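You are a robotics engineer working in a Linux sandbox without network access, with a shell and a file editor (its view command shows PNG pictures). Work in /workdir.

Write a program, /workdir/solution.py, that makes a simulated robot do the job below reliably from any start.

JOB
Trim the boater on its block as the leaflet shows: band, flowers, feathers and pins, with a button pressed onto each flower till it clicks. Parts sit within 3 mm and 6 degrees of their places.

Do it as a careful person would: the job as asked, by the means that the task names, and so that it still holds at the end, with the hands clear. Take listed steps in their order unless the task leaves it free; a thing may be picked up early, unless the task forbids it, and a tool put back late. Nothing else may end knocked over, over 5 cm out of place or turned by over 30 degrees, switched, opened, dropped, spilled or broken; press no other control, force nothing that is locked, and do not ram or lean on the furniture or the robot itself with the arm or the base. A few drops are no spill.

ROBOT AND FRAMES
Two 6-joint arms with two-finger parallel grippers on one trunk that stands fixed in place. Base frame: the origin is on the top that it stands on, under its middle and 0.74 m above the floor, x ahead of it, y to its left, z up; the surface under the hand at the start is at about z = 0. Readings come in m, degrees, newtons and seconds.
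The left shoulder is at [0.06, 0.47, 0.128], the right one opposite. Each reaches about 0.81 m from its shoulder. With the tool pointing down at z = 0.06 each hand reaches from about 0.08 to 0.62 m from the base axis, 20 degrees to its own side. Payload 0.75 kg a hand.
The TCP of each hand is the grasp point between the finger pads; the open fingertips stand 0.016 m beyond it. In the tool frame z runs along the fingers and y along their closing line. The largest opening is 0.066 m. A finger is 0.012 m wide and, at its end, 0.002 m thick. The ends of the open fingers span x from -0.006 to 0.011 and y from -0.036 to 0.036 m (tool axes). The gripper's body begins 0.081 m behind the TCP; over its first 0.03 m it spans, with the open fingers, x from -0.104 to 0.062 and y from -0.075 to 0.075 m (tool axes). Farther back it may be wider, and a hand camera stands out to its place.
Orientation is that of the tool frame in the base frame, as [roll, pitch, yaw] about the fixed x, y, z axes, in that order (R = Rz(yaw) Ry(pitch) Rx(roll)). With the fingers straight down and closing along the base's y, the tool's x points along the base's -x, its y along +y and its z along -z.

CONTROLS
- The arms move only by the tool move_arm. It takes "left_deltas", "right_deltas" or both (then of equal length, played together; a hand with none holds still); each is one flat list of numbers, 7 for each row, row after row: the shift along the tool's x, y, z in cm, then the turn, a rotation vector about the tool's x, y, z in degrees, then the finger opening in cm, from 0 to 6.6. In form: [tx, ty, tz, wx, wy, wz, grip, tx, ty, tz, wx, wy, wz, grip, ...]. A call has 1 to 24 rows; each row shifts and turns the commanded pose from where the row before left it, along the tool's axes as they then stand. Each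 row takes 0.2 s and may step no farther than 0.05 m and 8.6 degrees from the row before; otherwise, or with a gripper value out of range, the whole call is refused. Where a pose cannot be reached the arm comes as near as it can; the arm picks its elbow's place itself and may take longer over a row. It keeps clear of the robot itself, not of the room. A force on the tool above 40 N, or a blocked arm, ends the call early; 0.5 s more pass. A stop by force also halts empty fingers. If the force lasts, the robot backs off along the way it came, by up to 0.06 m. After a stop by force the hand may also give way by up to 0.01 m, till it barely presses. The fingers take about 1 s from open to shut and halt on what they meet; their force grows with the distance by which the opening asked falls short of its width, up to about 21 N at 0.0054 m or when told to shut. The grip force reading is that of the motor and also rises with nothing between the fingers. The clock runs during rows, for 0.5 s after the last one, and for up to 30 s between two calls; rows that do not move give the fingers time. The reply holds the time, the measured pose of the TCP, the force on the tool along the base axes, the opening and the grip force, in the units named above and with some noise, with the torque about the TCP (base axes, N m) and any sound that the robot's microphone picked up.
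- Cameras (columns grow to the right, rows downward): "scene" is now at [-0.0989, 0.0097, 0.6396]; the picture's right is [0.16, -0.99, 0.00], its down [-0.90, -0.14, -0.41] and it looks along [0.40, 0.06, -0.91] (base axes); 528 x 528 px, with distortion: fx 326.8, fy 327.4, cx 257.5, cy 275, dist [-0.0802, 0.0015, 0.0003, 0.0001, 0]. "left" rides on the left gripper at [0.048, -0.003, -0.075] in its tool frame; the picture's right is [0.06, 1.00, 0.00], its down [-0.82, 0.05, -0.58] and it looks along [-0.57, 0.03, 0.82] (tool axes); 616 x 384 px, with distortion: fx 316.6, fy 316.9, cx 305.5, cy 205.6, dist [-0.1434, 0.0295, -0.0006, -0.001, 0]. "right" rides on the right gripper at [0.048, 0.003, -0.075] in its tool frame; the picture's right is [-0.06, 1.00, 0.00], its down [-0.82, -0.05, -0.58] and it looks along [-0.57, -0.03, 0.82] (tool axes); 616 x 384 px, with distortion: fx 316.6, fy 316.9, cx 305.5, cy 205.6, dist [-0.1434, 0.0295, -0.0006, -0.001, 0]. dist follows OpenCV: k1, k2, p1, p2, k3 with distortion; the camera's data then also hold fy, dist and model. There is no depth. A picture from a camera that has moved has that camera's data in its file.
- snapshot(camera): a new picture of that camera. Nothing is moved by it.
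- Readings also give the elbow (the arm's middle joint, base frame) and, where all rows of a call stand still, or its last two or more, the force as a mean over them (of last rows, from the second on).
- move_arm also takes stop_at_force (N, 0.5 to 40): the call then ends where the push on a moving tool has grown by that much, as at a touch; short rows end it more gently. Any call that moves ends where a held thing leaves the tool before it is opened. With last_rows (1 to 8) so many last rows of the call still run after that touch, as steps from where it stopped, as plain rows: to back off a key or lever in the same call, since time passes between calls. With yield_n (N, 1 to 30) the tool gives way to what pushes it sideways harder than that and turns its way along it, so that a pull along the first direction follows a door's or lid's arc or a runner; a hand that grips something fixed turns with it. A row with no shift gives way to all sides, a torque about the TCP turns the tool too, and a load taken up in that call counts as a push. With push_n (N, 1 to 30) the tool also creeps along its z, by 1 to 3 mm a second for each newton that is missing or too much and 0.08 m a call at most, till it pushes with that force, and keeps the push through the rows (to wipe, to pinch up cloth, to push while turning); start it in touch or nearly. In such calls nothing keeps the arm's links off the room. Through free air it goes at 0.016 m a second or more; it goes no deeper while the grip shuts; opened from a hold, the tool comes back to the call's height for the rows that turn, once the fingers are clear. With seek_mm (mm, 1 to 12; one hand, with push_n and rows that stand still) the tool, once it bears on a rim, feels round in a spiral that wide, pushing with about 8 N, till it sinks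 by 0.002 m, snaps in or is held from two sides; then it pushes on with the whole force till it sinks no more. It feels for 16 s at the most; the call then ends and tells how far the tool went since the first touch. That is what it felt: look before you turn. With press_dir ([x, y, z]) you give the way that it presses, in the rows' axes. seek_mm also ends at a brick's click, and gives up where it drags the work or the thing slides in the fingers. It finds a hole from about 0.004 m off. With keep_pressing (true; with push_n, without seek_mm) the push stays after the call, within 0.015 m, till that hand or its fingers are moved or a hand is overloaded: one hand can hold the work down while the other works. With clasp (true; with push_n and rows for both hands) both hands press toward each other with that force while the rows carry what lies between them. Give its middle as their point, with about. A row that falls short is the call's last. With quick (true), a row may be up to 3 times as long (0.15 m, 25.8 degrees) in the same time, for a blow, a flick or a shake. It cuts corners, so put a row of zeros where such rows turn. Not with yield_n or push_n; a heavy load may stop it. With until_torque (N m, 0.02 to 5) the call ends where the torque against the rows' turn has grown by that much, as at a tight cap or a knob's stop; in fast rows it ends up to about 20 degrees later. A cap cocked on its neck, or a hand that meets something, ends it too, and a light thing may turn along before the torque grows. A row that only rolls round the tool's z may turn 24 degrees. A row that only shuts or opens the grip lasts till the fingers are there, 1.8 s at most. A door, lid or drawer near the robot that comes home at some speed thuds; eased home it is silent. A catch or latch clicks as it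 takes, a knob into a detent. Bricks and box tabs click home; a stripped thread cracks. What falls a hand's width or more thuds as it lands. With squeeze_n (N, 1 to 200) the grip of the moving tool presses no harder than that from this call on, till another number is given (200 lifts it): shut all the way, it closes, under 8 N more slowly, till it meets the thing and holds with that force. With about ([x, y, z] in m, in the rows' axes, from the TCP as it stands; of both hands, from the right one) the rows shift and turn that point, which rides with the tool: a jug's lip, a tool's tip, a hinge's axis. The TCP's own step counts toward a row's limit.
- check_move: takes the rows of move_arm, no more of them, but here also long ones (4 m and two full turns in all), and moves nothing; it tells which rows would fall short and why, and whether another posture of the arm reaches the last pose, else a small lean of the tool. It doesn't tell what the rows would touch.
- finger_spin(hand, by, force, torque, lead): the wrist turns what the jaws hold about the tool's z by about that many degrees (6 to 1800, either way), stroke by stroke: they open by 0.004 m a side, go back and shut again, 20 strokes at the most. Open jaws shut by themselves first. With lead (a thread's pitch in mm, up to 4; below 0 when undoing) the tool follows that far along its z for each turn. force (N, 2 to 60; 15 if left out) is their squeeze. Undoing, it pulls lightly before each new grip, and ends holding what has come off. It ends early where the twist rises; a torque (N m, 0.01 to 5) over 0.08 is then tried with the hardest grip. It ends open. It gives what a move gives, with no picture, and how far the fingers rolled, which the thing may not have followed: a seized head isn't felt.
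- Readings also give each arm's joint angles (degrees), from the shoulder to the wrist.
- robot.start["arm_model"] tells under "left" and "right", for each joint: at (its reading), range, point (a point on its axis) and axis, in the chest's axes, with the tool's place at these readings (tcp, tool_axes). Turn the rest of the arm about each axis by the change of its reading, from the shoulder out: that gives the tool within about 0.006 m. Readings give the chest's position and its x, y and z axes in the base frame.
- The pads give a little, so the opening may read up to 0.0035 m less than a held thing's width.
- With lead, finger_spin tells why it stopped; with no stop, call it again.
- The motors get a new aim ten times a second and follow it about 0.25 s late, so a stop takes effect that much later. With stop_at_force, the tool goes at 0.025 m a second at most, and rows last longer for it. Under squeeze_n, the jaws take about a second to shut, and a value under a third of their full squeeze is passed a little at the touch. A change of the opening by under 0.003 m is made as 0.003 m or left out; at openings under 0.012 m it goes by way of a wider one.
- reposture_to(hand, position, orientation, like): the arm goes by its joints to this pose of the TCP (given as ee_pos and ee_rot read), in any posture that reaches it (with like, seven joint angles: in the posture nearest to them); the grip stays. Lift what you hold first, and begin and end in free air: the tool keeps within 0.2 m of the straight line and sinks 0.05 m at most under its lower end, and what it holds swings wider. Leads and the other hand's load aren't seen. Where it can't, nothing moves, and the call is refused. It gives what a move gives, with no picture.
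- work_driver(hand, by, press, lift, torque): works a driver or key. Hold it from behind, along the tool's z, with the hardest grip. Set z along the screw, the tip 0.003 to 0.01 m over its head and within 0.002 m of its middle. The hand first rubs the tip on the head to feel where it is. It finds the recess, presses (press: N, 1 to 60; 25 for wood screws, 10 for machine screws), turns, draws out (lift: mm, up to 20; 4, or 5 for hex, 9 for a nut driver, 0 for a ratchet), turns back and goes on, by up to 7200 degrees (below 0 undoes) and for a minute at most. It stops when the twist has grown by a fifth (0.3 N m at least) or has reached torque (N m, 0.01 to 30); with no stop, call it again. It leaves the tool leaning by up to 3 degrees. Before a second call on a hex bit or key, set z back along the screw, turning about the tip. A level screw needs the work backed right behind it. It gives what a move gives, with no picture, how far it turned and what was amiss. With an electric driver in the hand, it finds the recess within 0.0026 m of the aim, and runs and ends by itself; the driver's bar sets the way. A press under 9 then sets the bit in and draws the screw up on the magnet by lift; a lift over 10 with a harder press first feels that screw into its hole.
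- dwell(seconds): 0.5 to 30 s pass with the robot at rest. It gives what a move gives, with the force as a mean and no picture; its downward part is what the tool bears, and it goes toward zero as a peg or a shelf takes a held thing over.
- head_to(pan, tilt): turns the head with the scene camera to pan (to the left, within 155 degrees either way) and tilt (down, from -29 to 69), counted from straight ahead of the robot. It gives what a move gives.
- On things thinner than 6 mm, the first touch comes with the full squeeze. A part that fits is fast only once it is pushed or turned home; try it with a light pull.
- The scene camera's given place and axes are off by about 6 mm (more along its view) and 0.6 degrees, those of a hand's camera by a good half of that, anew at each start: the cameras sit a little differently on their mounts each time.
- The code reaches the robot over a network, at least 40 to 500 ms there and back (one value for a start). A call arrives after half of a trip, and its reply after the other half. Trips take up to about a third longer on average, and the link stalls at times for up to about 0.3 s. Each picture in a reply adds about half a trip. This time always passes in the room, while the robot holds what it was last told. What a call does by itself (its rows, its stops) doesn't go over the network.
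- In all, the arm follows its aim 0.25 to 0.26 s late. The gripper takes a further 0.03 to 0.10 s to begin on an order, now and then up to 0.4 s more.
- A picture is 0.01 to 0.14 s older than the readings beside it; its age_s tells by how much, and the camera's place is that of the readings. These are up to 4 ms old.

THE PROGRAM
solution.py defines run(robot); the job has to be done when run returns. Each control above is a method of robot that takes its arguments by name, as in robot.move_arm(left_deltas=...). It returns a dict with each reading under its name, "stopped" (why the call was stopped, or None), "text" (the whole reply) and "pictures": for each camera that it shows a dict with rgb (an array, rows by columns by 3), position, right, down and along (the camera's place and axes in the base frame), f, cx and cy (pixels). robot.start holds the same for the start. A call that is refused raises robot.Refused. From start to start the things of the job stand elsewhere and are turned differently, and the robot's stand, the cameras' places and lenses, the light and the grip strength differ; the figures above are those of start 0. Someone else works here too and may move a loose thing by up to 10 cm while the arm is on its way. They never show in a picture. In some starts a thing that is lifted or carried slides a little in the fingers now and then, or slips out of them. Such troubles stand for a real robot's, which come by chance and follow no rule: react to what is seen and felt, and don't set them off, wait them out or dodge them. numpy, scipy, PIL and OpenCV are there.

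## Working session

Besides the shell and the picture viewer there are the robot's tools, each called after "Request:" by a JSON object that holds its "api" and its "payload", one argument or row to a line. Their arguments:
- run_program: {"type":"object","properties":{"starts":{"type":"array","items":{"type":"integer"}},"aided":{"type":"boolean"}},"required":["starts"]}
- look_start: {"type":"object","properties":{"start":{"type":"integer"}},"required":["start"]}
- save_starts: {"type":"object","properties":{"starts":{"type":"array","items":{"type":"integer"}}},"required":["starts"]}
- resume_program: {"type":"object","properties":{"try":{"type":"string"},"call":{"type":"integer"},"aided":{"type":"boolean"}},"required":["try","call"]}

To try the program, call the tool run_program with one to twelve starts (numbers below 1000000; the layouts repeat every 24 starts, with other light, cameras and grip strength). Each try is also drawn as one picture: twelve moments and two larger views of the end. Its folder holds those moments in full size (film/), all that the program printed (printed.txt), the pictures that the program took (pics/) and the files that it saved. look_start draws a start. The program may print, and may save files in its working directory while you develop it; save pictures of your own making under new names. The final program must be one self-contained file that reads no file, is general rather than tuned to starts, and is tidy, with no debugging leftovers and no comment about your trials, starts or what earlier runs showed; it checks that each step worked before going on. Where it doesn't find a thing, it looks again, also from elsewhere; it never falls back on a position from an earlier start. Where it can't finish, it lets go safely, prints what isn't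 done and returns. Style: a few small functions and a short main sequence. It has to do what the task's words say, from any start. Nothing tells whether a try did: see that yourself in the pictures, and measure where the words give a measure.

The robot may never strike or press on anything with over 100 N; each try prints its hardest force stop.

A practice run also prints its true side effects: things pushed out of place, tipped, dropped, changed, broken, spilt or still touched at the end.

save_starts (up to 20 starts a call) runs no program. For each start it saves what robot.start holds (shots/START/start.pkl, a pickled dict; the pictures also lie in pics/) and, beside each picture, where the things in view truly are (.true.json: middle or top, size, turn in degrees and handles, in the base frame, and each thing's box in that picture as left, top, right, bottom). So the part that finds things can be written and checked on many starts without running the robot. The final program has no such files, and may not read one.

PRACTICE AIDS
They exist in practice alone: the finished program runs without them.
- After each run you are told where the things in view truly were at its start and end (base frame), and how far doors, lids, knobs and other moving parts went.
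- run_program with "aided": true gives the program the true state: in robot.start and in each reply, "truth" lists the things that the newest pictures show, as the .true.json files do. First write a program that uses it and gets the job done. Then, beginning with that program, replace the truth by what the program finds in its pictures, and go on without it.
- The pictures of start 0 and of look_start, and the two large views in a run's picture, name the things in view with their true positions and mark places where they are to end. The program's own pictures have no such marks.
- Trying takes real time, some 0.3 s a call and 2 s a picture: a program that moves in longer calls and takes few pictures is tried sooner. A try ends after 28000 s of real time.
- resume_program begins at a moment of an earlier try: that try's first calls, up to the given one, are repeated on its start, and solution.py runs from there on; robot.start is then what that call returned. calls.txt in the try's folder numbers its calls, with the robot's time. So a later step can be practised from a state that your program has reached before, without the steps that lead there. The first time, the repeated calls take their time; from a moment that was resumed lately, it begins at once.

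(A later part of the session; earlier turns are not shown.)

```bash
cd /workdir && wc -l src/*.py && cat src/a_geom.py src/b_vision.py src/c_shapes.py
```

```text
  106 src/a_geom.py
  218 src/b_vision.py
  144 src/c_shapes.py
  327 src/d_arm.py
  170 src/e_survey.py
  111 src/f_parts.py
  136 src/g_plan.py
  452 src/h_work.py
 1664 total
"""Trim a boater as its leaflet shows: band, flowers, press buttons, pins, feathers.

Lengths are in millimetres, angles in degrees, poses are 4 x 4 matrices. The arms' readings
are some degrees off, so every picture is used to refine one joint estimate of the arms' errors
and of the parts' poses, by laying the parts' known outlines on the edges in the picture.
"""
from collections import namedtuple
from contextlib import suppress

import cv2
import numpy as np
from scipy.spatial import ConvexHull
from scipy.spatial.transform import Rotation

norm = np.linalg.norm
inv = np.linalg.inv


# ---------------------------------------------------------------- geometry

def shift(x=0.0, y=0.0, z=0.0):
    T = np.eye(4)
    T[:3, 3] = x, y, z
    return T


def turn(axis, degrees):
    """Rotation about 'x', 'y' or 'z'; an array of angles gives a stack of poses."""
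    i, j = {'x': (1, 2), 'y': (2, 0), 'z': (0, 1)}[axis]
    a = np.radians(degrees)
    T = np.tile(np.eye(4), np.shape(a) + (1, 1))
    T[..., i, i] = T[..., j, j] = np.cos(a)
    T[..., j, i], T[..., i, j] = np.sin(a), -np.sin(a)
    return T


def from_step(step):
    """Pose from a shift and a rotation vector."""
    T = shift(*step[:3])
    T[:3, :3] = cv2.Rodrigues(np.radians(step[3:]).astype(float))[0]
    return T


def to_step(T):
    return np.r_[T[:3, 3], Rotation.from_matrix(T[:3, :3]).as_rotvec(degrees=True)]


def apply(T, points):
    return np.asarray(points) @ np.swapaxes(T[..., :3, :3], -1, -2) + T[..., None, :3, 3]


def place(T):
    return T[..., :3, 3]


def heading(T):
    return np.degrees(np.arctan2(T[1, 0], T[0, 0]))


def wrap(angle, period=360):
    return (angle + period / 2) % period - period / 2


def hand_pose(point, yaw, tilt=0.0, roll=0.0):
    """Fingers down, then swung by tilt toward yaw; at roll 0 the camera trails behind them."""
    return shift(*point) @ turn('z', yaw) @ turn('y', 180 - tilt) @ turn('z', roll)


# ---------------------------------------------------------------- kinematics

SIDE = {'left': 1, 'right': -1}
JOINT_RANGE = np.array([[-170, 170], [-100, 66], [18, 172], [-170, 170], [12, 122], [-170, 170]])
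UPPER_ARM, FOREARM, HAND = np.hypot(59.5, 300), 300.0, 200.0


def shoulder(side):
    return shift(60, 470 * SIDE[side], 128)


def links(side, q):
    """Poses of elbow and tool for one set of joint angles or a stack of them."""
    q = np.asarray(q).T
    elbow = (shoulder(side) @ turn('z', q[0]) @ turn('y', q[1]) @ shift(59.5, 0, 300)
             @ turn('y', q[2] - 90))
    wrist = elbow @ shift(FOREARM) @ turn('x', q[3]) @ turn('y', q[4]) @ turn('x', q[5])
    return elbow, wrist @ shift(HAND) @ turn('y', 90)


def joints(side, T):
    """Joint angles for one tool pose or a stack; out of reach they are those of the stretched arm."""
    w = place(T) - HAND * T[..., :3, 2] - place(shoulder(side))
    d, a, b = norm(w, axis=-1), UPPER_ARM, FOREARM
    at_shoulder, at_elbow = np.degrees(np.arccos(np.clip(
        [(a * a + d * d - b * b) / (2 * a * d), (a * a + b * b - d * d) / (2 * a * b)], -1, 1)))
    waist = np.degrees(np.arctan2(w[..., 1], w[..., 0]))
    lift = 78.78 - np.degrees(np.arcsin(w[..., 2] / d)) - at_shoulder
    bend = 191.22 - at_elbow
    M = np.moveaxis(turn('y', 90 - lift - bend) @ turn('z', -waist) @ T @ turn('y', -90), (-2, -1), (0, 1))
    wrist = np.arctan2([M[1, 0], np.hypot(M[1, 0], M[2, 0]), M[0, 1]], [-M[2, 0], M[0, 0], M[0, 2]])
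    return np.stack([waist, lift, bend, *np.degrees(wrist)], -1)


def joint_margin(q):
    return np.minimum(q - JOINT_RANGE[:, 0], JOINT_RANGE[:, 1] - q).min(-1)


# ---------------------------------------------------------------- estimation

class Belief:
    """A joint Gaussian over named blocks of small corrections."""

    def __init__(self):
        self.mean, self.cov, self.slots = np.zeros(0), np.zeros((0, 0)), {}

    def __getitem__(self, name):
        return self.mean[self.slots[name]]

    def fade(self, name, sigma, keep=0.0):
        """Add a block, or let it drift: it keeps that share and tends to a spread of sigma."""
        if name not in self.slots:
            self.slots[name] = np.arange(len(sigma)) + len(self.mean)
            self.mean, self.cov = np.pad(self.mean, (0, len(sigma))), np.pad(self.cov, (0, len(sigma)))
        k = self.slots[name]
        self.mean[k] *= keep
        self.cov[k] *= keep
        self.cov[:, k] *= keep
        self.cov[k, k] += np.square(sigma) * (1 - keep * keep)

    def loosen(self, name, sigma):
        k = self.slots[name]
        self.cov[k, k] += np.square(sigma)

    def slope(self, pose):
        """pose() and its derivative by every correction, as steps in its own frame."""
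        T, J = pose(), np.zeros((6, len(self.mean)))
        back = inv(T)
        for k in range(len(self.mean)):
            self.mean[k] += 1e-3
            D = back @ pose()
            self.mean[k] -= 1e-3
            J[:, k] = np.r_[place(D), np.degrees([D[2, 1], D[0, 2], D[1, 0]])] / 1e-3
        return T, J


class View:
    """A picture, with a function that gives its camera's believed pose."""

    def __init__(self, camera, picture, pose, covers=()):
        self.camera = camera
        self.rgb, self.pose, self.covers = picture['rgb'].astype(np.float32), pose, covers
        self.focus = np.array([picture['f'], picture.get('fy', picture['f'])])
        self.middle = np.array([picture['cx'], picture['cy']])
        self.dist = np.array(picture.get('dist', np.zeros(5)), float)
        self.size = np.array(self.rgb.shape[1::-1])

    def pixels(self, points):
        """Pixels of points that are given in the camera's frame."""
        xy = np.clip(points[..., :2] / np.maximum(points[..., 2:], 1), -1.6, 1.6)
        k1, k2, p1, p2 = self.dist[:4]
        r2 = (xy * xy).sum(-1, keepdims=True)
        xy = xy * (1 + k1 * r2 + k2 * r2 * r2 + 2 * (xy @ [p2, p1])[..., None]) + r2 * [p2, p1]
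        return xy * self.focus + self.middle

    def project(self, points):
        return self.pixels(apply(inv(self.pose()), points))

    def on_plane(self, pixels, height):
        """The points at that height which show at these pixels."""
        xy = (np.reshape(pixels, (-1, 1, 2)) - self.middle) / self.focus
        xy = cv2.undistortPoints(xy, np.eye(3), self.dist)[:, 0]
        T = self.pose()
        rays = np.c_[xy, np.ones(len(xy))] @ T[:3, :3].T
        return place(T) + rays * (height - T[2, 3]) / np.minimum(rays[:, 2:], -1e-3)

    def colours(self, pixels):
        p = pixels.astype(np.float32)
        return cv2.remap(self.rgb, p[..., 0], p[..., 1], cv2.INTER_LINEAR, borderMode=cv2.BORDER_REPLICATE)


# A shape is a list of layers, the foremost first. A layer is the union of convex pieces (point
# clouds) or, if it is a hole, what they have in common. tint is a colour direction, or either of
# two, in which its inside outshines its outside; or ANY; or HIDES, if it only covers those behind.
# A layer that is nearly round is not trusted to tell the yaw.
Layer = namedtuple('Layer', 'tint pieces hole round', defaults=[False, False])
Outline = namedtuple('Outline', 'points normals tints layers')
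ANY, HIDES = (0, 0, 0), None


def silhouette(piece):
    """Corners of a convex piece's silhouette (camera frame) and its sides' outward normals."""
    piece = piece[piece[:, 2] > 10]
    xy = (piece[:, :2] / piece[:, 2:]).astype(np.float32)
    order = cv2.convexHull(xy, returnPoints=False)[:, 0] if len(xy) > 2 else []
    if len(order) < 3:
        return None
    corners = piece[np.r_[order, order[0]]]
    flat = corners[:, :2] / corners[:, 2:]
    sides = np.diff(flat, axis=0)
    lengths = norm(sides, axis=1) + 1e-12
    return corners, flat, sides[:, ::-1] * [1, -1] / lengths[:, None], lengths


def outside(hull, points):
    """How far points lie outside a silhouette, in focal lengths."""
    _, flat, normals, _ = hull
    return (points[:, :2] / points[:, 2:] @ normals.T - (flat[:-1] * normals).sum(1)).max(1)


def outline(view, shape, T):
    """Points along the edges of a shape that has the pose T in the camera's frame, as far as
    neither the shape itself nor the view's covers hide them."""
    pixel = 1 / view.focus[0]
    front, found = [h for h in map(silhouette, view.covers) if h], []
    for number, layer in enumerate(shape):
        hulls = [h for h in (silhouette(apply(T, p)) for p in layer.pieces) if h]
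        for hull in hulls if layer.tint is not HIDES else ():
            corners, _, normals, lengths = hull
            arc = np.r_[0, np.cumsum(lengths)]
            count = int(np.clip(arc[-1] / (4 * pixel), 10, 3000))
            along = np.interp((np.arange(count) + 0.5) / count * arc[-1], arc, np.arange(len(arc)))
            k = along.astype(int)
            points = corners[k] + (along - k)[:, None] * (corners[k + 1] - corners[k])
            shown = np.flatnonzero((abs(view.pixels(points) - view.size / 2) < view.size / 2 - 4).all(1))
            shown = shown[::1 + len(shown) // 150]
            points, k, seen = points[shown], k[shown], np.full(len(shown), True)
            for other in front:
                seen &= outside(other, points) > 2.5 * pixel
            for other in hulls:
                if other is not hull:
                    seen &= outside(other, points) * (-1 if layer.hole else 1) > 0.5 * pixel
            found.append((points[seen], normals[k][seen], np.broadcast_to(layer.tint, (seen.sum(), 2, 3)),
                          np.full(seen.sum(), number)))
        front += [] if layer.hole else hulls
    return Outline(*map(np.concatenate, zip(*found))) if found else Outline([], [], [], [])


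def contrast(inside, beyond, tints):
    """Strength of the edges between these colours, relative to their brightness."""
    step = inside - beyond
    signed = (step[..., None, :] * tints).sum(-1).max(-1)
    strength = np.where(tints.any((-2, -1)), signed, norm(step, axis=-1) / np.sqrt(3))
    return strength / (20 + (inside + beyond).mean(-1) / 2)


def edge_offsets(view, edges, reach):
    """Distance along each normal to the best edge within reach pixels, and its strength."""
    steps = np.arange(-reach - 1.5, reach + 1.6, 0.5)
    across = view.pixels(edges.points)[:, None] + steps[:, None] * edges.normals[:, None]
    sideways = edges.normals[:, None, ::-1] * [1, -1]
    profile = sum(view.colours(across + k * sideways) for k in (-1, 0, 1)) / 3
    mean = profile.mean(1, keepdims=True)
    half = (profile[:, :-4] - profile[:, 4:]) / 2
    strength, steps = contrast(mean + half, mean - half, edges.tints[:, None]), steps[2:-2]
    before, here, after = strength[:, :-2], strength[:, 1:-1], strength[:, 2:]
    peaks = np.where((here >= before) & (here > after), here, 0)
    best = np.arange(len(peaks)), np.argmax(peaks * np.exp(-(steps[1:-1] / reach) ** 2), 1)
    curve = np.minimum(before - 2 * here + after, -1e-9)[best]
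    return steps[1:-1][best[1]] + np.clip(0.25 * (before - after)[best] / curve, -0.5, 0.5), peaks[best]


def edge_scores(view, at, out, tints):
    """How much, up to 1, these pixels look like edges that run square to `out`."""
    along = out[:, ::-1] * [1, -1]
    score = contrast(view.colours(at - out), view.colours(at + out), tints)
    score -= contrast(view.colours(at - along), view.colours(at + along), np.array([ANY]))
    return np.clip(score / 0.25, -0.2, 1)


def best_shift(view, edges, spread):
    """The shift in the picture, of that covariance, that puts an outline on the most edges."""
    reach = np.clip(3 * np.sqrt(np.diag(spread)), 2, 60)
    grid = np.stack(np.meshgrid(*(np.arange(-r, r + 1, 1.5) for r in reach)), -1).reshape(-1, 2)
    points, normals, tints, _ = (field[::1 + len(field) // 90] for field in edges)
    score = edge_scores(view, view.pixels(points) + grid[:, None], 1.5 * normals, tints).mean(1)
    return grid[np.argmax(score - 0.006 * (grid @ inv(spread + np.eye(2)) * grid).sum(1))]


def pixel_slopes(view, points, T):
    """Derivatives of the points' pixels by a step of the pose T that carries them."""
    steps = [T @ from_step(1e-2 * unit) @ inv(T) for unit in np.eye(6)]
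    return np.stack([view.pixels(apply(S, points)) - view.pixels(points) for S in steps], -1) / 1e-2


def fit(belief, view, shape, pose, least=0.5, hidden=None):
    """Lay a shape, believed at pose(), on the picture and return the share of its outline that
    was found. The belief is updated only if that share is at least `least`."""
    def relative():
        return inv(view.pose()) @ pose()

    prior, share = belief.mean.copy(), 0.0
    for stage, reach in enumerate((None, 10, 10, 7, 5, 3.5, 2.5, 2)):
        T, J = belief.slope(relative) if stage in (0, 3) else (relative(), J)
        edges = outline(view, shape, T)
        if hidden and len(edges.points):
            seen = ~hidden(apply(view.pose(), edges.points), place(view.pose()))
            edges = Outline(*(field[seen] for field in edges))
        if len(edges.points) < 8:
            share = 0.0
            break
        slopes, spread = pixel_slopes(view, edges.points, T), J @ belief.cov @ J.T
        slopes[np.array([layer.round for layer in shape])[edges.layers], :, 5] = 0
        if reach is None:
            A = slopes.mean(0)
            W, miss = np.eye(2), best_shift(view, edges, A @ spread @ A.T)
        else:
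            A = (edges.normals[:, :, None] * slopes).sum(1)
            reach = min(reach, 2 + 3 * np.sqrt((A @ spread * A).sum(1).max()))
            miss, strength = edge_offsets(view, edges, np.ceil(2 * reach) / 2)
            weight = np.clip(strength / 0.1 - 0.3, 0, 1) / (1 + (2 * miss / reach) ** 2) ** 2
            share = np.mean((strength > 0.05) & (abs(miss) < 1.2))
            W = np.diag(weight * min(1, 40 / len(miss)) / 0.4 ** 2)
            for number in set(edges.layers):    # blur makes a whole layer look a little fat or thin
                w = W @ (edges.layers == number)
                W = W - np.outer(w, w) / (w[edges.layers == number].sum() + 1 / 0.3 ** 2)
        gain = belief.cov @ J.T @ inv(np.eye(6) + A.T @ W @ A @ spread) @ A.T @ W
        belief.mean = prior + gain @ (miss + A @ J @ (belief.mean - prior))
    if share < least or not share:
        belief.mean = prior
    else:
        cov = belief.cov - gain @ A @ J @ belief.cov
        belief.cov = (cov + cov.T) / 2
    return share


# ---------------------------------------------------------------- shapes

def oval(a, b, z, x=0.0, y=0.0):
    t = np.linspace(0, 2 * np.pi, int(10 * np.sqrt(max(a, b))) + 4, endpoint=False)
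    return np.c_[x + a * np.cos(t), y + b * np.sin(t), np.full(len(t), z)]


def drum(a, b, bottom, top):
    return np.vstack([oval(a, b, bottom), oval(a, b, top)])


def lathe(*profile, x=0.0, y=0.0):
    """A round piece from pairs of radius and height."""
    return np.vstack([oval(r, r, z, x, y) for r, z in profile])


def block(x, y, z, pitch=1e3):
    """A grid of points that fills the box with these ranges."""
    axes = [np.linspace(a, b, int(abs(b - a) / pitch) + 2) for a, b in (x, y, z)]
    return np.unique(np.stack(np.meshgrid(*axes), -1).reshape(-1, 3), axis=0)


def petals(at, radius, turned, *heights):
    angles = np.radians(np.arange(0, 360, 60) + turned)
    return [oval(0.85 * at, 0.85 * at, heights[0])] + [
        lathe(*((radius, z) for z in heights), x=at * np.cos(a), y=at * np.sin(a)) for a in angles]


def vane(*stations):
    """A stretch of a feather, from pairs of half width and height; it curves toward y."""
    return np.array([(x, 1.5 + (z - 25) / 47 + ((z - 25) / 42) ** 2 + y, z)
                     for w, z in stations for x in (w, -w) for y in (1.05, -1.05)])


def squashed(shape, direction, ratio):
    S = np.eye(3) + (ratio - 1) * np.outer(direction, direction)
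    return [layer._replace(pieces=[piece @ S for piece in layer.pieces]) for layer in shape]


class Solid:
    """A convex obstacle, the hull of some points."""

    def __init__(self, points):
        faces = np.unique(ConvexHull(points).equations[:, :3].round(1), axis=0)
        normals = np.vstack([faces, np.delete(block((-1, 1), (-1, 1), (-1, 1), 2), 13, 0)])
        self.points, self.normals = points, normals / norm(normals, axis=1, keepdims=True)
        self.offsets = (points @ self.normals.T).max(0)
        self.middle = (points.min(0) + points.max(0)) / 2
        self.radius = norm(points - self.middle, axis=1).max()

    def distance(self, points):
        return (points @ self.normals.T - self.offsets).max(-1)


def solids(*clouds):
    return [Solid(cloud) for cloud in clouds]


BRIGHT, DARK = (1 / 3,) * 3, (-1 / 3,) * 3
GILT, NAVY = ((0, 0, -1), (0.7, 0, -0.7)), np.array([DARK, (-0.3, -0.5, 0.8)])

# The hat's frame lies on the table, x away from the robot. Each flower's colour names its peg.
BRIM_TOP, PEG_TOP, CROWN_TOP = 25.0, 44.3, 88.0
PEGS = {'red': (-60.6, 88.3), 'yellow': (-95.7, 34.2), 'pink': (-95.7, -34.2), 'blue': (-60.6, -88.3)}
CROWN = np.vstack([oval(70, 80, BRIM_TOP), oval(68, 78, 82), oval(65, 75, CROWN_TOP)])
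HAT_SOLIDS = solids(drum(127, 137, 21, BRIM_TOP - 1), drum(115, 125, 0, 21), CROWN,
                    *(lathe((3, BRIM_TOP), (3, PEG_TOP), x=x, y=y) for x, y in PEGS.values()))

# The band's x points at its bow. Pins and feathers have their origin where they rest on a rim.
BAND_TOP = 26.0
BOW_TUBES, PLAIN_TUBES = ([(x, y, BAND_TOP) for y in (19, -19)] for x in (95, -95))
BOW, LUGS = block((82, 108), (-33, 33), (0, BAND_TOP)), block((-101, -82), (-25, 25), (0, BAND_TOP))
BAND = [Layer(DARK, [oval(3.85, 3.85, z, x, y) for x, y, z in BOW_TUBES + PLAIN_TUBES]),
        Layer(ANY, [oval(5.6, 5.6, z, x, y) for x, y, z in BOW_TUBES + PLAIN_TUBES]),
        Layer(ANY, [lathe((5.6, 0.2), (5.6, z - 1), x=x, y=y) for x, y, z in PLAIN_TUBES]),
        Layer(HIDES, [BOW]),
        Layer(-NAVY, [oval(81.5, 71.45, BAND_TOP + 0.1), oval(81.5, 71.45, 0.7)], hole=True, round=True),
        Layer(NAVY, [drum(84.45, 74.2, 0.7, BAND_TOP + 0.1)], round=True)]
FLOWER_TOP, BUTTON_TOP = 11.0, 14.0
FLOWER = [Layer(DARK, [oval(3.1, 3.1, FLOWER_TOP)]), Layer(ANY, petals(10.2, 5.6, 0, FLOWER_TOP)),
          Layer(ANY, petals(13.7, 8, 30, 8.1)), Layer(ANY, petals(14.8, 8.6, 0, 4, 0))]
BUTTON = [Layer(GILT, [lathe((8.3, 0), (8.7, 4), (8.85, 8), (8, 11), (5, 13.4), (1, BUTTON_TOP))])]
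SHAFT_LENGTH = 21.0
SHAFT = lathe((1, -SHAFT_LENGTH), (2, -18), (2, 0))
PEARL = lathe(*((7.4 * np.cos(t), 33.2 + 8.4 * np.sin(t)) for t in np.linspace(-1.4, 1.4, 11)))
PIN = [Layer(ANY, [PEARL]), Layer(GILT, [lathe((2.9, 0), (2.9, 28)), lathe((4.9, 0), (4.9, 2.6))]),
       Layer(ANY, [SHAFT])]
FERRULE = lathe((5.1, 0), (5.1, 19.8), (2.5, 24.2))
VANE = [vane((0.4, 25), (4.7, 31), (8.2, 37), (11.5, 49), (12.3, 62)),
        vane((12.3, 62), (10.4, 78), (5.8, 93), (1, 103))]
PLUMES = {colour: [Layer(DARK, [FERRULE]), Layer((tint, DARK), VANE), Layer(ANY, [SHAFT])]
          for colour, tint in (('green', (-0.5, 1, -0.5)), ('purple', (0.5, -1, 0.5)))}

# The holder's x points from its feathers to its pins.
HOLDER_TOP = 28.0
HOLES = {'green feather': -75, 'purple feather': -25, 'first pin': 25, 'second pin': 75}
HOLDER_BLOCK = block((-100, 100), (-25, 25), (0, HOLDER_TOP))
HOLDER = [Layer(((1.5, -1, -0.5), np.divide(BRIGHT, 2)), [HOLDER_BLOCK])]

# A leaflet stands on an easel, whose frame lies at the board's foot; the board leans toward x.
EASEL_WIDTH, EASEL_DEPTH = 420.0, 193.0
BOARD = apply(turn('y', 30), block((-2, 2), (-210, 210), (0, 306)))
FOOT = block((0, EASEL_DEPTH), (-210, 210), (0, 3))
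RIBS = [np.array([[x, y + dy, z] for x, z in ((0, 0), (185, 0), (110, 190)) for dy in (-4, 4)]) for y in (-127, 127)]
EASEL = [Layer(ANY, [BOARD, FOOT])]
EASEL_SOLIDS = solids(np.vstack([BOARD, apply(turn('y', 30), block((24, 24), (-210, 210), (14, 250)))]), FOOT, *RIBS)


def hat_shape(bare_pegs):
    pegs = [lathe((2.4, BRIM_TOP), (2.4, PEG_TOP - 2.4), (1.7, PEG_TOP - 0.7), (0.3, PEG_TOP), x=x, y=y)
            for x, y in bare_pegs]
    return [Layer(HIDES, [CROWN]), Layer(GILT, pegs), Layer((1, 0, 0), [oval(125.1, 135, BRIM_TOP)], round=True)]


# The gripper in the tool's frame. A finger's y counts outward from its pad.
PADS = shift(3, 0, 10)
FINGER_TIP = np.array([[13.9, 16.7, -16], [8.14, 0.13, 16.4], [-1.85, -0.12, 15.3], [-13.4, 3.1, -16]])
FINGER_ROOT = np.array([FINGER_TIP[0], FINGER_TIP[3], [14, 0, -16], [18, 24, -30], [18, 48, -30],
                        [25, 48, -60], [25, 0, -60], [-24, 3, -45], [-24, 48, -45]])
FINGER_SLICES = [block((np.interp(z, (-80, -16, 16), (-25, -13.5, -2.5)), np.interp(z, (-80, -16, 16), (25, 14, 8.5))),
                       (0, np.interp(z, (-80, -30, -16, 16), (26, 24, 17, 2))), (z, z), 14)
                 for z in (16, 8, 0, -8, -16, -28, -42, -58, -74)]
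FINGER = np.vstack(FINGER_SLICES)
HOUSING = [block((-32, 32), (-75, 75), (-111, -81), 26), block((-104, -32), (-38, 38), (-140, -96), 26),
           block((35, 64), (-22, 22), (-110, -66), 23), block((-35, 35), (-35, 35), (-230, -140), 46)]
FINGER_SOLIDS, HAND_SOLIDS = solids(np.vstack(FINGER_SLICES[:5]), np.vstack(FINGER_SLICES[4:])), solids(*HOUSING)
FOREARM_SOLIDS = solids(block((-40, 340), (-40, 40), (-40, 40)))
UPPER_ARM_SOLIDS = solids(block((-100, 0), (-40, 40), (-300, 40)))
STAND_SOLIDS = solids(drum(48, 48, 0, 30), block((-28, 28), (-28, 28), (0, 700)), block((-130, 0), (-30, 30), (500, 700)), *(
    piece + [60, y, 0] for y in (470, -470) for piece in (drum(103, 103, 0, 125), drum(55, 55, 0, 190))))


def finger_frames(width):
    return [np.diag([1.0, sign, 1, 1]) @ shift(0, width / 2) for sign in (1, -1)]


def both_fingers(points, width):
    return [apply(T, points) for T in finger_frames(width)]


def finger_shape(width):
    return [Layer(HIDES, both_fingers(FINGER_ROOT, width)), Layer(DARK, both_fingers(FINGER_TIP, width))]
```

```bash
cd /workdir && cat src/d_arm.py src/e_survey.py
```

```text
# ---------------------------------------------------------------- things and arms

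class Trouble(Exception):
    """A step did not work out; it may be tried again."""


FAR = 60.0


def gaps_to(bodies, points):
    """Distance, up to FAR, from points to the nearest of these pairs of pose and solids."""
    flat = points.reshape(-1, 3)
    gaps, squares = np.full(len(flat), FAR), (flat * flat).sum(1)
    for T, pieces in bodies:
        for solid in pieces:
            middle = apply(T, [solid.middle])[0]
            near = np.flatnonzero(squares - flat @ (2 * middle) < (solid.radius + FAR) ** 2 - middle @ middle)
            if len(near):
                gaps[near] = np.minimum(gaps[near], solid.distance(apply(inv(T), flat[near])))
    return gaps.reshape(points.shape[:-1])


def hand_bodies(T, width):
    return [(T, HAND_SOLIDS)] + [(T @ F, FINGER_SOLIDS) for F in finger_frames(width)]


def hand_points(width):
    return np.vstack(HOUSING + both_fingers(FINGER, width))


class Thing:
    """Something with a believed pose: on the table, or riding on a carrier (an arm or a thing)."""

    def __init__(self, cell, name, shape, pieces):
        self.cell, self.belief, self.name, self.shape, self.solids = cell, cell.belief, name, shape, pieces
        self.cloud = np.vstack([s.points[::1 + len(s.points) // 40] for s in pieces])
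        self.carrier = self.pivot = self.offset = None
        cell.things[name] = self

    def put(self, T, sigma, carrier=None, pivot=None):
        """Believe it at T in the carrier's frame, give or take sigma about a pivot."""
        self.carrier, self.pivot = carrier, T if pivot is None else pivot
        self.offset = inv(self.pivot) @ T
        self.belief.fade(self.name, sigma)

    def forget(self):
        self.carrier = self.pivot = None

    def located(self):
        return self.pivot is not None and (not isinstance(self.carrier, Thing) or self.carrier.located())

    def local(self):
        return self.pivot @ from_step(self.belief[self.name]) @ self.offset

    def pose(self):
        return self.carrier.pose() @ self.local() if self.carrier else self.local()

    def look(self):
        """Its shape as it shows now."""
        return self.shape


FRICTION = np.array([0.08, 0.65, 0.38, 0.1, 0.1, 0.1])      # how far each joint trails its command
STIFFNESS = np.array([43, 280, 230, 10, 37, 10]) * 17.45    # N mm per degree
PLAY = (0.5,) * 3 + (0.1,) * 3                              # what the model of an arm's errors leaves over


class Arm:
    """Moves the true tool pose: it undoes the believed errors of the readings and joint friction."""

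    def __init__(self, cell, side):
        self.cell, self.belief, self.side = cell, cell.belief, side
        self.belief.fade(side, (2,) * 6 + (6,) * 3 + (3.5,) * 3 + (0.4,) * 3)
        self.belief.fade(side + ' play', PLAY)
        self.q = None
        self.read()
        self.command, self.opening = links(side, self.q)[1], 66.0
        self.drag, self.sag = np.zeros(6), np.zeros(6)

    def read(self):
        reply = self.cell.reply
        T = shift(*np.multiply(reply[self.side + '_ee_pos'], 1000))
        T[:3, :3] = Rotation.from_euler('xyz', reply[self.side + '_ee_rot'], degrees=True).as_matrix()
        q = joints(self.side, T)
        if self.q is not None:
            self.belief.fade(self.side + ' play', PLAY, np.exp(-norm(q - self.q) / 40))
        self.q, self.width = q, 1000 * reply[self.side + '_gripper_width']

    def pose(self, q=None):
        error = self.belief[self.side]
        tool = links(self.side, (self.q if q is None else q) + error[:6])[1]
        return shift(*error[6:9]) @ tool @ from_step(self.belief[self.side + ' play'])

    def aim(self, T):
        """The joint readings at which the tool truly has the pose T."""
        error = self.belief[self.side]
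        return joints(self.side, shift(*-error[6:9]) @ T @ from_step(-self.belief[self.side + ' play'])) - error[:6]

    def mount(self):
        s = SIDE[self.side]
        return (shift(48, -3 * s, -74.7) @ turn('z', 90 - 3.45 * s) @ turn('x', -35.1)
                @ from_step(self.belief[self.side][9:]))

    def other(self):
        return next(arm for arm in self.cell.arms if arm is not self)

    def load(self):
        return next((t for t in self.cell.things.values() if t.carrier is self), None)

    def bodies(self):
        elbow = links(self.side, self.q)[0]
        return hand_bodies(self.pose(), self.width) + [(elbow, FOREARM_SOLIDS),
                                                       (elbow @ turn('y', 90 - self.q[2]), UPPER_ARM_SOLIDS)]

    def snapshot(self):
        picture = self.cell.robot.snapshot(camera=self.side)['pictures'][self.side]
        fingers = both_fingers(FINGER_TIP, self.width) + both_fingers(FINGER_ROOT, self.width)
        return View(self, picture, lambda: self.pose() @ self.mount(), [apply(inv(self.mount()), p) for p in fingers])

    def send(self, poses, **options):
        """Command these poses, in rows that the robot accepts; return why it stopped, if it did."""
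        rows = []
        for T in poses:
            whole = to_step(inv(self.command) @ T)
            for left in range(int(max(norm(whole[:3]) / 48, norm(whole[3:]) / 8.3)) + 1, 0, -1):
                step = to_step(inv(self.command) @ T) / left
                self.command = self.command @ from_step(step)
                rows.append([*step[:3] / 10, *step[3:], self.opening / 10])
        for first in range(0, len(rows), 24):
            deltas = [float(v) for row in rows[first:first + 24] for v in row]
            self.cell.note(self.cell.robot.move_arm(**{self.side + '_deltas': deltas}, **options))
            if self.cell.reply['stopped']:
                self.command, self.drag, self.sag = links(self.side, self.q)[1], np.zeros(6), np.zeros(6)
                return self.cell.reply['stopped']

    def follow(self, path, push=None, rest=2):
        """Take the joints along a path. In free air, learn from where they come to rest; in touch,
        bear down with `push` newtons."""
        poses, before = [], self.q
        tips = place(self.pose(self.q + np.vstack([np.zeros(6), np.eye(6)])) @ PADS)
        strain = (push or 0) * np.degrees(tips[0, 2] - tips[1:, 2]) / STIFFNESS
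        for q in path:
            self.drag = np.clip(self.drag + (q - before) / 0.2, -1, 1)
            poses.append(links(self.side, q + self.sag + self.drag * FRICTION + strain)[1])
            before = q
        stop = self.send(poses + poses[-1:] * rest)
        if stop:
            raise Trouble(f'the {self.side} arm was stopped: {stop}')
        if push is None and not any('out of reach' in key for key in self.cell.reply):
            self.sag = np.clip(self.sag + before - self.q, -3, 3)

    def line(self, T, pace=10, **options):
        """Move straight to T, by `pace` millimetres a row."""
        start = self.pose()
        step = to_step(inv(start) @ T)
        count = int(max(norm(step[:3]) / pace, norm(step[3:]) / 4)) + 1
        self.follow([self.aim(start @ from_step(step * (k + 1) / count)) for k in range(count)], **options)

    def descend(self, T, tip=place(PADS), within=0.6, slack=0.8, stride=8, along=(0, 0, -1)):
        """Come to T along a downward direction, with the point `tip` of the tool on course, and
        return the height that is left if something resists."""
        goal, along, owed, sag = apply(T, [tip])[0], np.divide(along, -along[2]), 0.0, self.sag
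        for _ in range(45):
            at = apply(self.pose(), [tip])[0]
            height = at[2] - goal[2]
            aside = norm((goal - max(height, 0) * along - at)[:2])
            if height < slack and (aside < within or height < -4):
                break
            drop = 0 if height < slack else min(max(height / 2, 3.5), height, stride)
            course = goal - max(height - drop, 0) * along
            if aside > 4 or drop > 6:
                self.line(shift(*course - goal) @ T, 8)
            else:
                self.steer(at, course, drop * along, to_step(T @ inv(self.pose()))[5])
            owed = max(0, owed + drop + apply(self.pose(), [tip])[0, 2] - at[2])
            within += 0.1 * (not drop)
            if owed > 6 + drop or (owed > 3 and self.cell.reply[self.side + '_wrist_force'][2] > 15):
                self.sag = sag
                self.line(self.pose(), push=0)
                break
            sag = self.sag if owed < 1 else sag
        return apply(self.pose(), [tip])[0, 2] - goal[2]

    def steer(self, at, course, sink, yaw):
        """Sink a little, and swing the point that is `at` onto its course. The heavy joints stick
        and slip, so they only ever sink, and the swing is left to the wrist."""
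        now = self.pose()
        wrist = apply(now, [(0, 0, -HAND)])[0]
        error = course - at - sink - np.cross([0, 0, np.radians(yaw)], at - wrist)
        swing = np.degrees([-error[1], error[0]]) / min((at - wrist)[2], -100)
        self.drag[1:3] *= 1 if sink.any() else 0.7
        self.line(shift(*wrist + sink) @ from_step(0.85 * np.r_[0, 0, 0, swing, yaw]) @ shift(*-wrist) @ now, 3)

    def grip(self, opening, **options):
        self.opening = float(np.clip(opening, 0, 66))
        self.send([self.command] * 5, **options)

    def points(self, path, width, load=()):
        """For each set of joint angles, points of the hand with its load, and of the forearm's axis."""
        return (apply(self.pose(path), np.vstack([hand_points(width), *load])),
                apply(links(self.side, path)[0], [[x, 0, 0] for x in range(0, 301, 50)]))

    def travel(self, T, gap=20):
        """Go to T through free air, by the joints."""
        held = self.load()
        bodies, load = self.cell.bodies(self, held), [apply(held.local(), held.cloud)] if held else []

        def clearance(path):
            hand, forearm = self.points(path, max(self.width, self.opening), load)
            return np.hstack([gaps_to(bodies, hand), hand[..., 2] - 10, gaps_to(bodies, forearm) - 35]).min(1)

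        start, goal = self.q, self.aim(T)
        ends, best, corners = clearance(np.array([start, goal])) - 2, -np.inf, None
        if joint_margin(goal) < -3 or ends[1] < -6:
            raise Trouble(f'the {self.side} arm cannot get there')
        for vias in self.detours(start, goal):
            way = [start, *vias, goal]
            path = np.vstack([self.leg(a, b) for a, b in zip(way, way[1:])])
            along = np.cumsum(norm(np.diff(place(self.pose(np.vstack([start, path]))), axis=0), axis=1))
            slack = np.clip(np.minimum(along, along[-1] - along) / 70 - 0.5, 0, 1)
            least = np.minimum(np.interp(along, (0, along[-1]), ends) if along[-1] < 70 else
                               np.where(along < along[-1] / 2, *ends), gap)
            spare = (clearance(path) - least - slack * (gap - least)).min()
            if spare > best:
                best, corners = spare, way
            if best > -1:
                break
        if best < -gap / 2:
            raise Trouble(f'the {self.side} arm finds no free way')
        for a, b in zip(corners, corners[1:]):
            path, self.sag = np.vstack([a, self.leg(a, b, 32, 7)]), np.zeros(6)
            self.follow([*path[1:-1], *(b + share * (path[-2] - b) for share in (0.4, 0.12, 0))], rest=3)
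        if norm(place(T - self.pose())) > 20:
            raise Trouble(f'the {self.side} arm did not get there')

    def leg(self, a, b, pace=15, swing=5):
        """Joint angles from a to b, so close that the tool steps no farther than pace and swing."""
        poses = links(self.side, np.linspace(a, b, 9))[1]
        steps = np.array([to_step(T) for T in inv(poses[:-1]) @ poses[1:]])
        count = int(8 * max(norm(steps[:, :3], axis=1).max() / pace, norm(steps[:, 3:], axis=1).max() / swing)) + 1
        return np.linspace(a, b, count + 1)[1:]

    def detours(self, start, goal):
        """Ever wider ways between two postures: straight, over the top, then at random."""
        yield []
        rng = np.random.default_rng(0)
        for height in (110, 150, 190, 230):
            yield [self.raised(q, height) for q in (start, goal)]
        for spread in np.linspace(0.2, 1, 60):
            height, back = rng.uniform(100, 260), rng.uniform(0, 0.25) * spread
            middle = start + rng.uniform(0.2, 0.8) * (goal - start) + spread * rng.normal(0, (20, 15, 15, 10, 10, 30))
            yield [self.raised(q, height, back) for q in (start, middle, goal)]

    def raised(self, q, height, back=0.0):
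        """A posture with the tool at least that high, drawn in by a share `back` or as the reach demands."""
        T = self.pose(q)
        T[2, 3] = max(T[2, 3], height)
        inward = (place(shoulder(self.side)) - place(T)) * [1, 1, 0]
        options = [self.aim(shift(*share * inward) @ T) for share in back + np.arange(0, 0.4, 0.04)]
        best = next((o for o in options if o[2] > 25), options[-1])
        best[3:] += 360 * np.round((q - best)[3:] / 360)
        return np.clip(best, *JOINT_RANGE.T)

    def park(self):
        home = hand_pose((200, 490 * SIDE[self.side], 260), 0)
        if norm(place(home - self.pose())) > 30:
            self.travel(home)


class Cell:
    """The robot, its two arms and what is known of the things on the table."""

    def __init__(self, robot):
        self.robot, self.reply, self.belief, self.things = robot, robot.start, Belief(), {}
        self.belief.fade('scene', (5, 5, 8, 0.6, 0.6, 0.6))
        self.arms = [Arm(self, side) for side in SIDE]
        self.room, self.doubts, self.clicks = None, [], 0

    def __getitem__(self, name):
        return self.things[name]

    def note(self, reply):
        self.reply = reply
        self.clicks += any(sound in str(reply.get('heard')) for sound in ('snap', 'click'))
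        for arm in self.arms:
            arm.read()

    def bodies(self, *skip):
        """Poses and solids of the stand, the things and the arms."""
        return ([(np.eye(4), STAND_SOLIDS)]
                + [(t.pose(), t.solids) for t in self.things.values() if t.located() and t not in skip]
                + [body for arm in self.arms if arm not in skip for body in arm.bodies()])

    def snapshot(self, pan=0, tilt=60):
        """A picture from the head, with both arms out of the way."""
        for arm in self.arms:
            arm.park()
        if norm(np.subtract(self.reply['head pan, tilt'], (pan, tilt))) > 1:
            self.note(self.robot.head_to(pan=pan, tilt=tilt))
        return self.head_view(self.robot.snapshot(camera='scene')['pictures']['scene'])

    def head_view(self, picture):
        T = shift(*np.multiply(picture['position'], 1000))
        T[:3, :3] = np.transpose([picture['right'], picture['down'], picture['along']])
        return View(None, picture, lambda: T @ from_step(self.belief['scene']))

    def see(self, view, thing, least=0.5):
        """Refine the belief with what a view shows of a thing; return the share that was found."""
        bodies = self.bodies(thing, view.camera)

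        def hidden(points, eye):
            rays = (eye - points) / norm(eye - points, axis=1, keepdims=True)
            steps = np.r_[2:30:2, 30:160:6][:, None]
            return (gaps_to(bodies, points[:, None] + steps * rays[:, None]) < -0.7).any(1)

        return fit(self.belief, view, thing.look(), thing.pose, least, hidden)

    def match(self, view, thing, guesses, sigma, least=0.5, carrier=None):
        """Put a thing at the guessed pose from which it fits the view best; return the share found."""
        shares = []
        for T in guesses if len(guesses) > 1 else ():
            thing.put(T, sigma, carrier)
            shares.append(self.see(view, thing, 2))
        thing.put(guesses[np.argmax(shares or [0])], sigma, carrier)
        return self.see(view, thing, least)


# ---------------------------------------------------------------- finding things

PITCH = 2.0
GROUND = np.stack(np.meshgrid(np.arange(-80, 680, PITCH), np.arange(-800, 800, PITCH), indexing='ij'), -1)
IN_REACH = (norm(abs(GROUND) - (60, 470), axis=-1) < 680) & (abs(GROUND[..., 1]) < 560)
# Hue (an angle in the plane of red and blue over green), its leeway and saturation, counted from the table's colour.
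HUES = {'red': (-2, 20, 0.35), 'yellow': (-74, 30, 0.13), 'pink': (35, 30, 0.1), 'blue': (114, 22, 0.3),
        'green': (-117, 22, 0.15), 'purple': (56, 22, 0.25), 'gilt': (-62, 22, 0.3), 'straw': (-70, 35, 0.1),
        'wood': (-37, 22, 0.18), 'navy': (100, 28, 0.28)}
PALE = ('yellow', 'pink', 'straw', 'wood')      # colours that sunlight may bleach


def stencils(inside, around, reach, yaws=(0,)):
    """For each yaw, two masks in the plan's grid, from conditions on x and y."""
    x, y = np.meshgrid(*[np.arange(-reach, reach + 1, PITCH)] * 2, indexing='ij')
    turned = {yaw: np.tensordot(turn('z', -yaw)[:2, :2], [x, y], 1) for yaw in yaws}
    return {yaw: [rule(*xy).astype(np.float32) for rule in (inside, around)] for yaw, xy in turned.items()}


def ring(a, b):
    return lambda x, y: (a <= np.hypot(x, y)) & (np.hypot(x, y) <= b)


def frame(inner, outer):
    return lambda x, y: ((abs(x) >= inner[0]) | (abs(y) >= inner[1])) & (abs(x) <= outer[0]) & (abs(y) <= outer[1])


def standing(across, yaw):
    """The spread of a thing that stands on the table."""
    return across, across, 0.2, 0.1, 0.1, yaw


class Survey:
    """Searches one picture for the things on the table, by their colours in a plan view."""

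    def __init__(self, cell, view):
        self.cell, self.view = cell, view
        logs = np.log(view.rgb + 12)
        self.tones = np.dstack([logs[..., 0] - logs[..., 1], logs[..., 2] - logs[..., 1], logs.mean(-1)])
        self.bleached = np.clip((view.rgb.min(-1) - 225) / 15, 0, 1)
        near = (abs(GROUND - (220, 0)) < (200, 420)).all(-1) & (self.plan(self.free() - self.bleached, 0) > 0.9)
        self.tones -= np.median(self.plan(self.tones, 0)[near] if near.any() else self.tones.reshape(-1, 3), 0)

    def plan(self, image, height):
        pixels = self.view.project(np.pad(GROUND, ((0, 0), (0, 0), (0, 1)), constant_values=height))
        return cv2.remap(image.astype(np.float32), pixels.astype(np.float32), None, cv2.INTER_LINEAR)

    def free(self):
        """The pixels that show nothing which is already known."""
        mask, back = np.ones(self.view.rgb.shape[:2], np.float32), inv(self.view.pose())
        clouds = [apply(back @ T, s.points) for T, pieces in self.cell.bodies(self.view.camera) for s in pieces]
        for cloud in [c[c[:, 2] > 10] for c in clouds if norm(c, axis=1).min() > 140] + list(self.view.covers):
            if len(cloud):
                cv2.fillConvexPoly(mask, cv2.convexHull(self.view.pixels(cloud).round().astype(np.int32)), 0)
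        return mask

    def vacant(self):
        """The places in the plan where nothing that is already known stands."""
        mask = np.ones(GROUND.shape[:2], np.uint8)
        for T, pieces in self.cell.bodies(*self.cell.arms):
            for cloud in [apply(T, s.points) for s in pieces if apply(T, s.points)[:, 2].min() < 3]:
                cv2.fillConvexPoly(mask, cv2.convexHull(((cloud[:, :2] - GROUND[0, 0]) / PITCH)[:, ::-1].astype(np.int32)), 0)
        return mask > 0

    def like(self, colour):
        hue, leeway, saturation = HUES[colour]
        off = wrap(np.degrees(np.arctan2(self.tones[..., 1], self.tones[..., 0])) - hue)
        likeness = np.clip(2 * norm(self.tones[..., :2], axis=-1) / saturation - 1, 0, 1) * np.exp(-(off / leeway) ** 4)
        return np.maximum(likeness, 0.6 * self.bleached * (colour in PALE))

    def share(self, image, points):
        pixels = self.view.project(points).astype(np.float32)
        found, shown = (cv2.remap(layer.astype(np.float32), pixels[None], None, cv2.INTER_LINEAR).sum()
                        for layer in (image, np.ones_like(image)))
        return found / max(shown, 1)

    def spot(self, image, height, masks, least, within=IN_REACH):
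        """The pose on the table at which a stencil's inside stands out most from its surround, if it
        does so by `least`. Up to half of it may be hidden."""
        free = self.plan(self.free(), height)
        image, best = self.plan(image, height) * free, None
        doubts = sum(norm(GROUND - point[:2], axis=-1) < 25 for point in self.cell.doubts)
        within = within & self.vacant()
        for yaw, pair in masks.items():
            inside, around = (cv2.filter2D(image, -1, mask, borderType=cv2.BORDER_CONSTANT)
                              / np.maximum(cv2.filter2D(free, -1, mask), mask.sum() / 2) for mask in pair)
            score = (inside - around - (0.1 if self.view.camera else 0.4) * doubts) * within
            if score.max() > least:
                least, best = score.max(), shift(*GROUND.reshape(-1, 2)[score.argmax()]) @ turn('z', yaw)
        return best

    def settle(self, thing, guesses, sigma, least):
        if self.cell.match(self.view, thing, guesses, sigma, least) < least:
            thing.forget()

    def hat(self, thing):
        T = self.spot(self.like('straw'), BRIM_TOP, stencils(ring(0, 122), ring(138, 160), 160), 0.3)
        if T is not None:
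            self.settle(thing, [T], standing(10, 3), 0.5)

    def easel(self, thing):
        """An easel close behind the hat: its white front edge, whether it shows its print or its back,
        then its outline along that edge."""
        def support(T):
            edges = outline(self.view, EASEL, inv(self.view.pose()) @ T)
            if not len(edges.points) or any(abs(T[1, 3] - y) < EASEL_WIDTH - 10 for y in taken):
                return -np.inf
            at, low = self.view.pixels(edges.points)[None], apply(self.view.pose(), edges.points)[:, 2] < 10
            score = edge_scores(self.view, at, edges.normals * 2, np.where(low[:, None, None], BRIGHT, ANY))
            return ((score - 0.3) * cv2.remap(free, at.astype(np.float32), None, cv2.INTER_NEAREST)).sum()

        free = self.free()
        taken = [t.pose()[1, 3] for t in self.cell.things.values() if t.shape is EASEL and t.located()]
        behind = abs(GROUND[..., 0] - self.cell['hat'].pose()[0, 3] - 140) < 70
        behind &= (abs(GROUND[..., 1:] - taken) > EASEL_WIDTH - 40).all(-1)
        brighter = cv2.filter2D(self.tones[..., 2], -1, np.array([[1], [1], [0], [-1], [-1]]) / 2)
        line = stencils(frame((0, 0), (2, 210)), frame((8, 210), (8, 230)), 230, np.arange(-6, 7, 1.5))
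        T = self.spot(np.clip(brighter / 0.2, 0, 1), 2, line, 0.4, behind)
        if T is not None:
            ink = cv2.morphologyEx(self.tones[..., 2], cv2.MORPH_BLACKHAT, np.ones((5, 5))) > 0.15
            face = apply(T @ turn('y', 30), block((0, 0), (-150, 150), (20, 170), 5))
            printed = self.share(ink * free, face) > 0.08 * self.share(free * (1 - self.bleached), face)
            way = np.eye(4) if printed else shift(EASEL_DEPTH) @ turn('z', 180)
            T = max((T @ shift(0, y) @ way for y in range(-180, 181, 4)), key=support)
            self.cell.match(self.view, thing, [T], standing(5, 1.5))

    def holder(self, thing):
        oblong = stencils(frame((0, 0), (100, 30)), frame((110, 44), (124, 58)), 138, range(0, 180, 10))
        within = IN_REACH
        if self.cell['purple feather'].carrier is thing:
            purple = cv2.blur(self.plan(self.like('purple'), HOLDER_TOP + 60), (5, 5)) > 0.5
            within = within & (cv2.dilate(purple.astype(np.uint8), np.ones((41, 41))) > 0)
        T = self.spot(self.like('wood'), HOLDER_TOP / 2, oblong, 0.3, within)
        if T is not None:
            def plumes(H):
                return sum(self.share(self.like(name.split()[0]), apply(H @ shift(x, 0, HOLDER_TOP), block(
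                    (-12, 12), (3, 3), (45, 85), 4))) for name, x in HOLES.items() if 'feather' in name)
            self.settle(thing, max(T, T @ turn('z', 180), key=plumes) @ turn('z', (-5, 0, 5)), standing(5, 4), 0.4)

    def band(self, thing):
        dark = np.clip(-self.tones[..., 2] / 0.5 - 1, 0, 1)
        hoop = stencils(ring(72, 88), lambda x, y: ring(40, 60)(x, y) | ring(100, 110)(x, y), 110)
        T = self.spot(np.maximum(self.like('navy'), 0.5 * dark), BAND_TOP / 2, hoop, 0.2)
        if T is not None:
            red = self.like('red')
            T = max((T @ turn('z', yaw) for yaw in range(0, 360, 5)),
                    key=lambda B: self.share(red, apply(B, block((88, 110), (-36, 36), (12, 24), 4))))
            self.settle(thing, [T @ turn('z', yaw) for yaw in (-8, 0, 8)], standing(5, 6), 0.4)

    def flower(self, thing):
        T = self.spot(self.like(thing.name.split()[0]), 7, stencils(ring(0, 19), ring(27, 35), 36), 0.45)
        if T is not None:
            self.cell.match(self.view, thing, [T @ turn('z', yaw) for yaw in (0, 20, 40)], standing(3, 15))

    def button(self, thing):
        T = self.spot(self.like('gilt'), 7, stencils(ring(0, 8), ring(14, 20), 20), 0.55)
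        if T is not None:
            self.settle(thing, [T], standing(4, 0.1), 0.7 if self.view.camera else 0)

    def room(self):
        """For each place in the plan, the distance to the nearest unknown thing."""
        strange = self.plan((norm(self.tones[..., :2], axis=-1) > 0.12) * self.free(), 12) > 0.5
        strange = cv2.morphologyEx(strange.astype(np.uint8), cv2.MORPH_OPEN, np.ones((7, 7)))
        return PITCH * cv2.distanceTransform(1 - strange, cv2.DIST_L2, 3)


def clutter_gaps(cell, points):
    """Distance from points to the unknown things on the table, which are taken to be low."""
    i, j = np.moveaxis(np.clip((points[..., :2] - GROUND[0, 0]) / PITCH, 0, np.subtract(cell.room.shape, 1)), -1, 0)
    return np.hypot(cell.room[i.astype(int), j.astype(int)], np.maximum(points[..., 2] - 25, 0))
```

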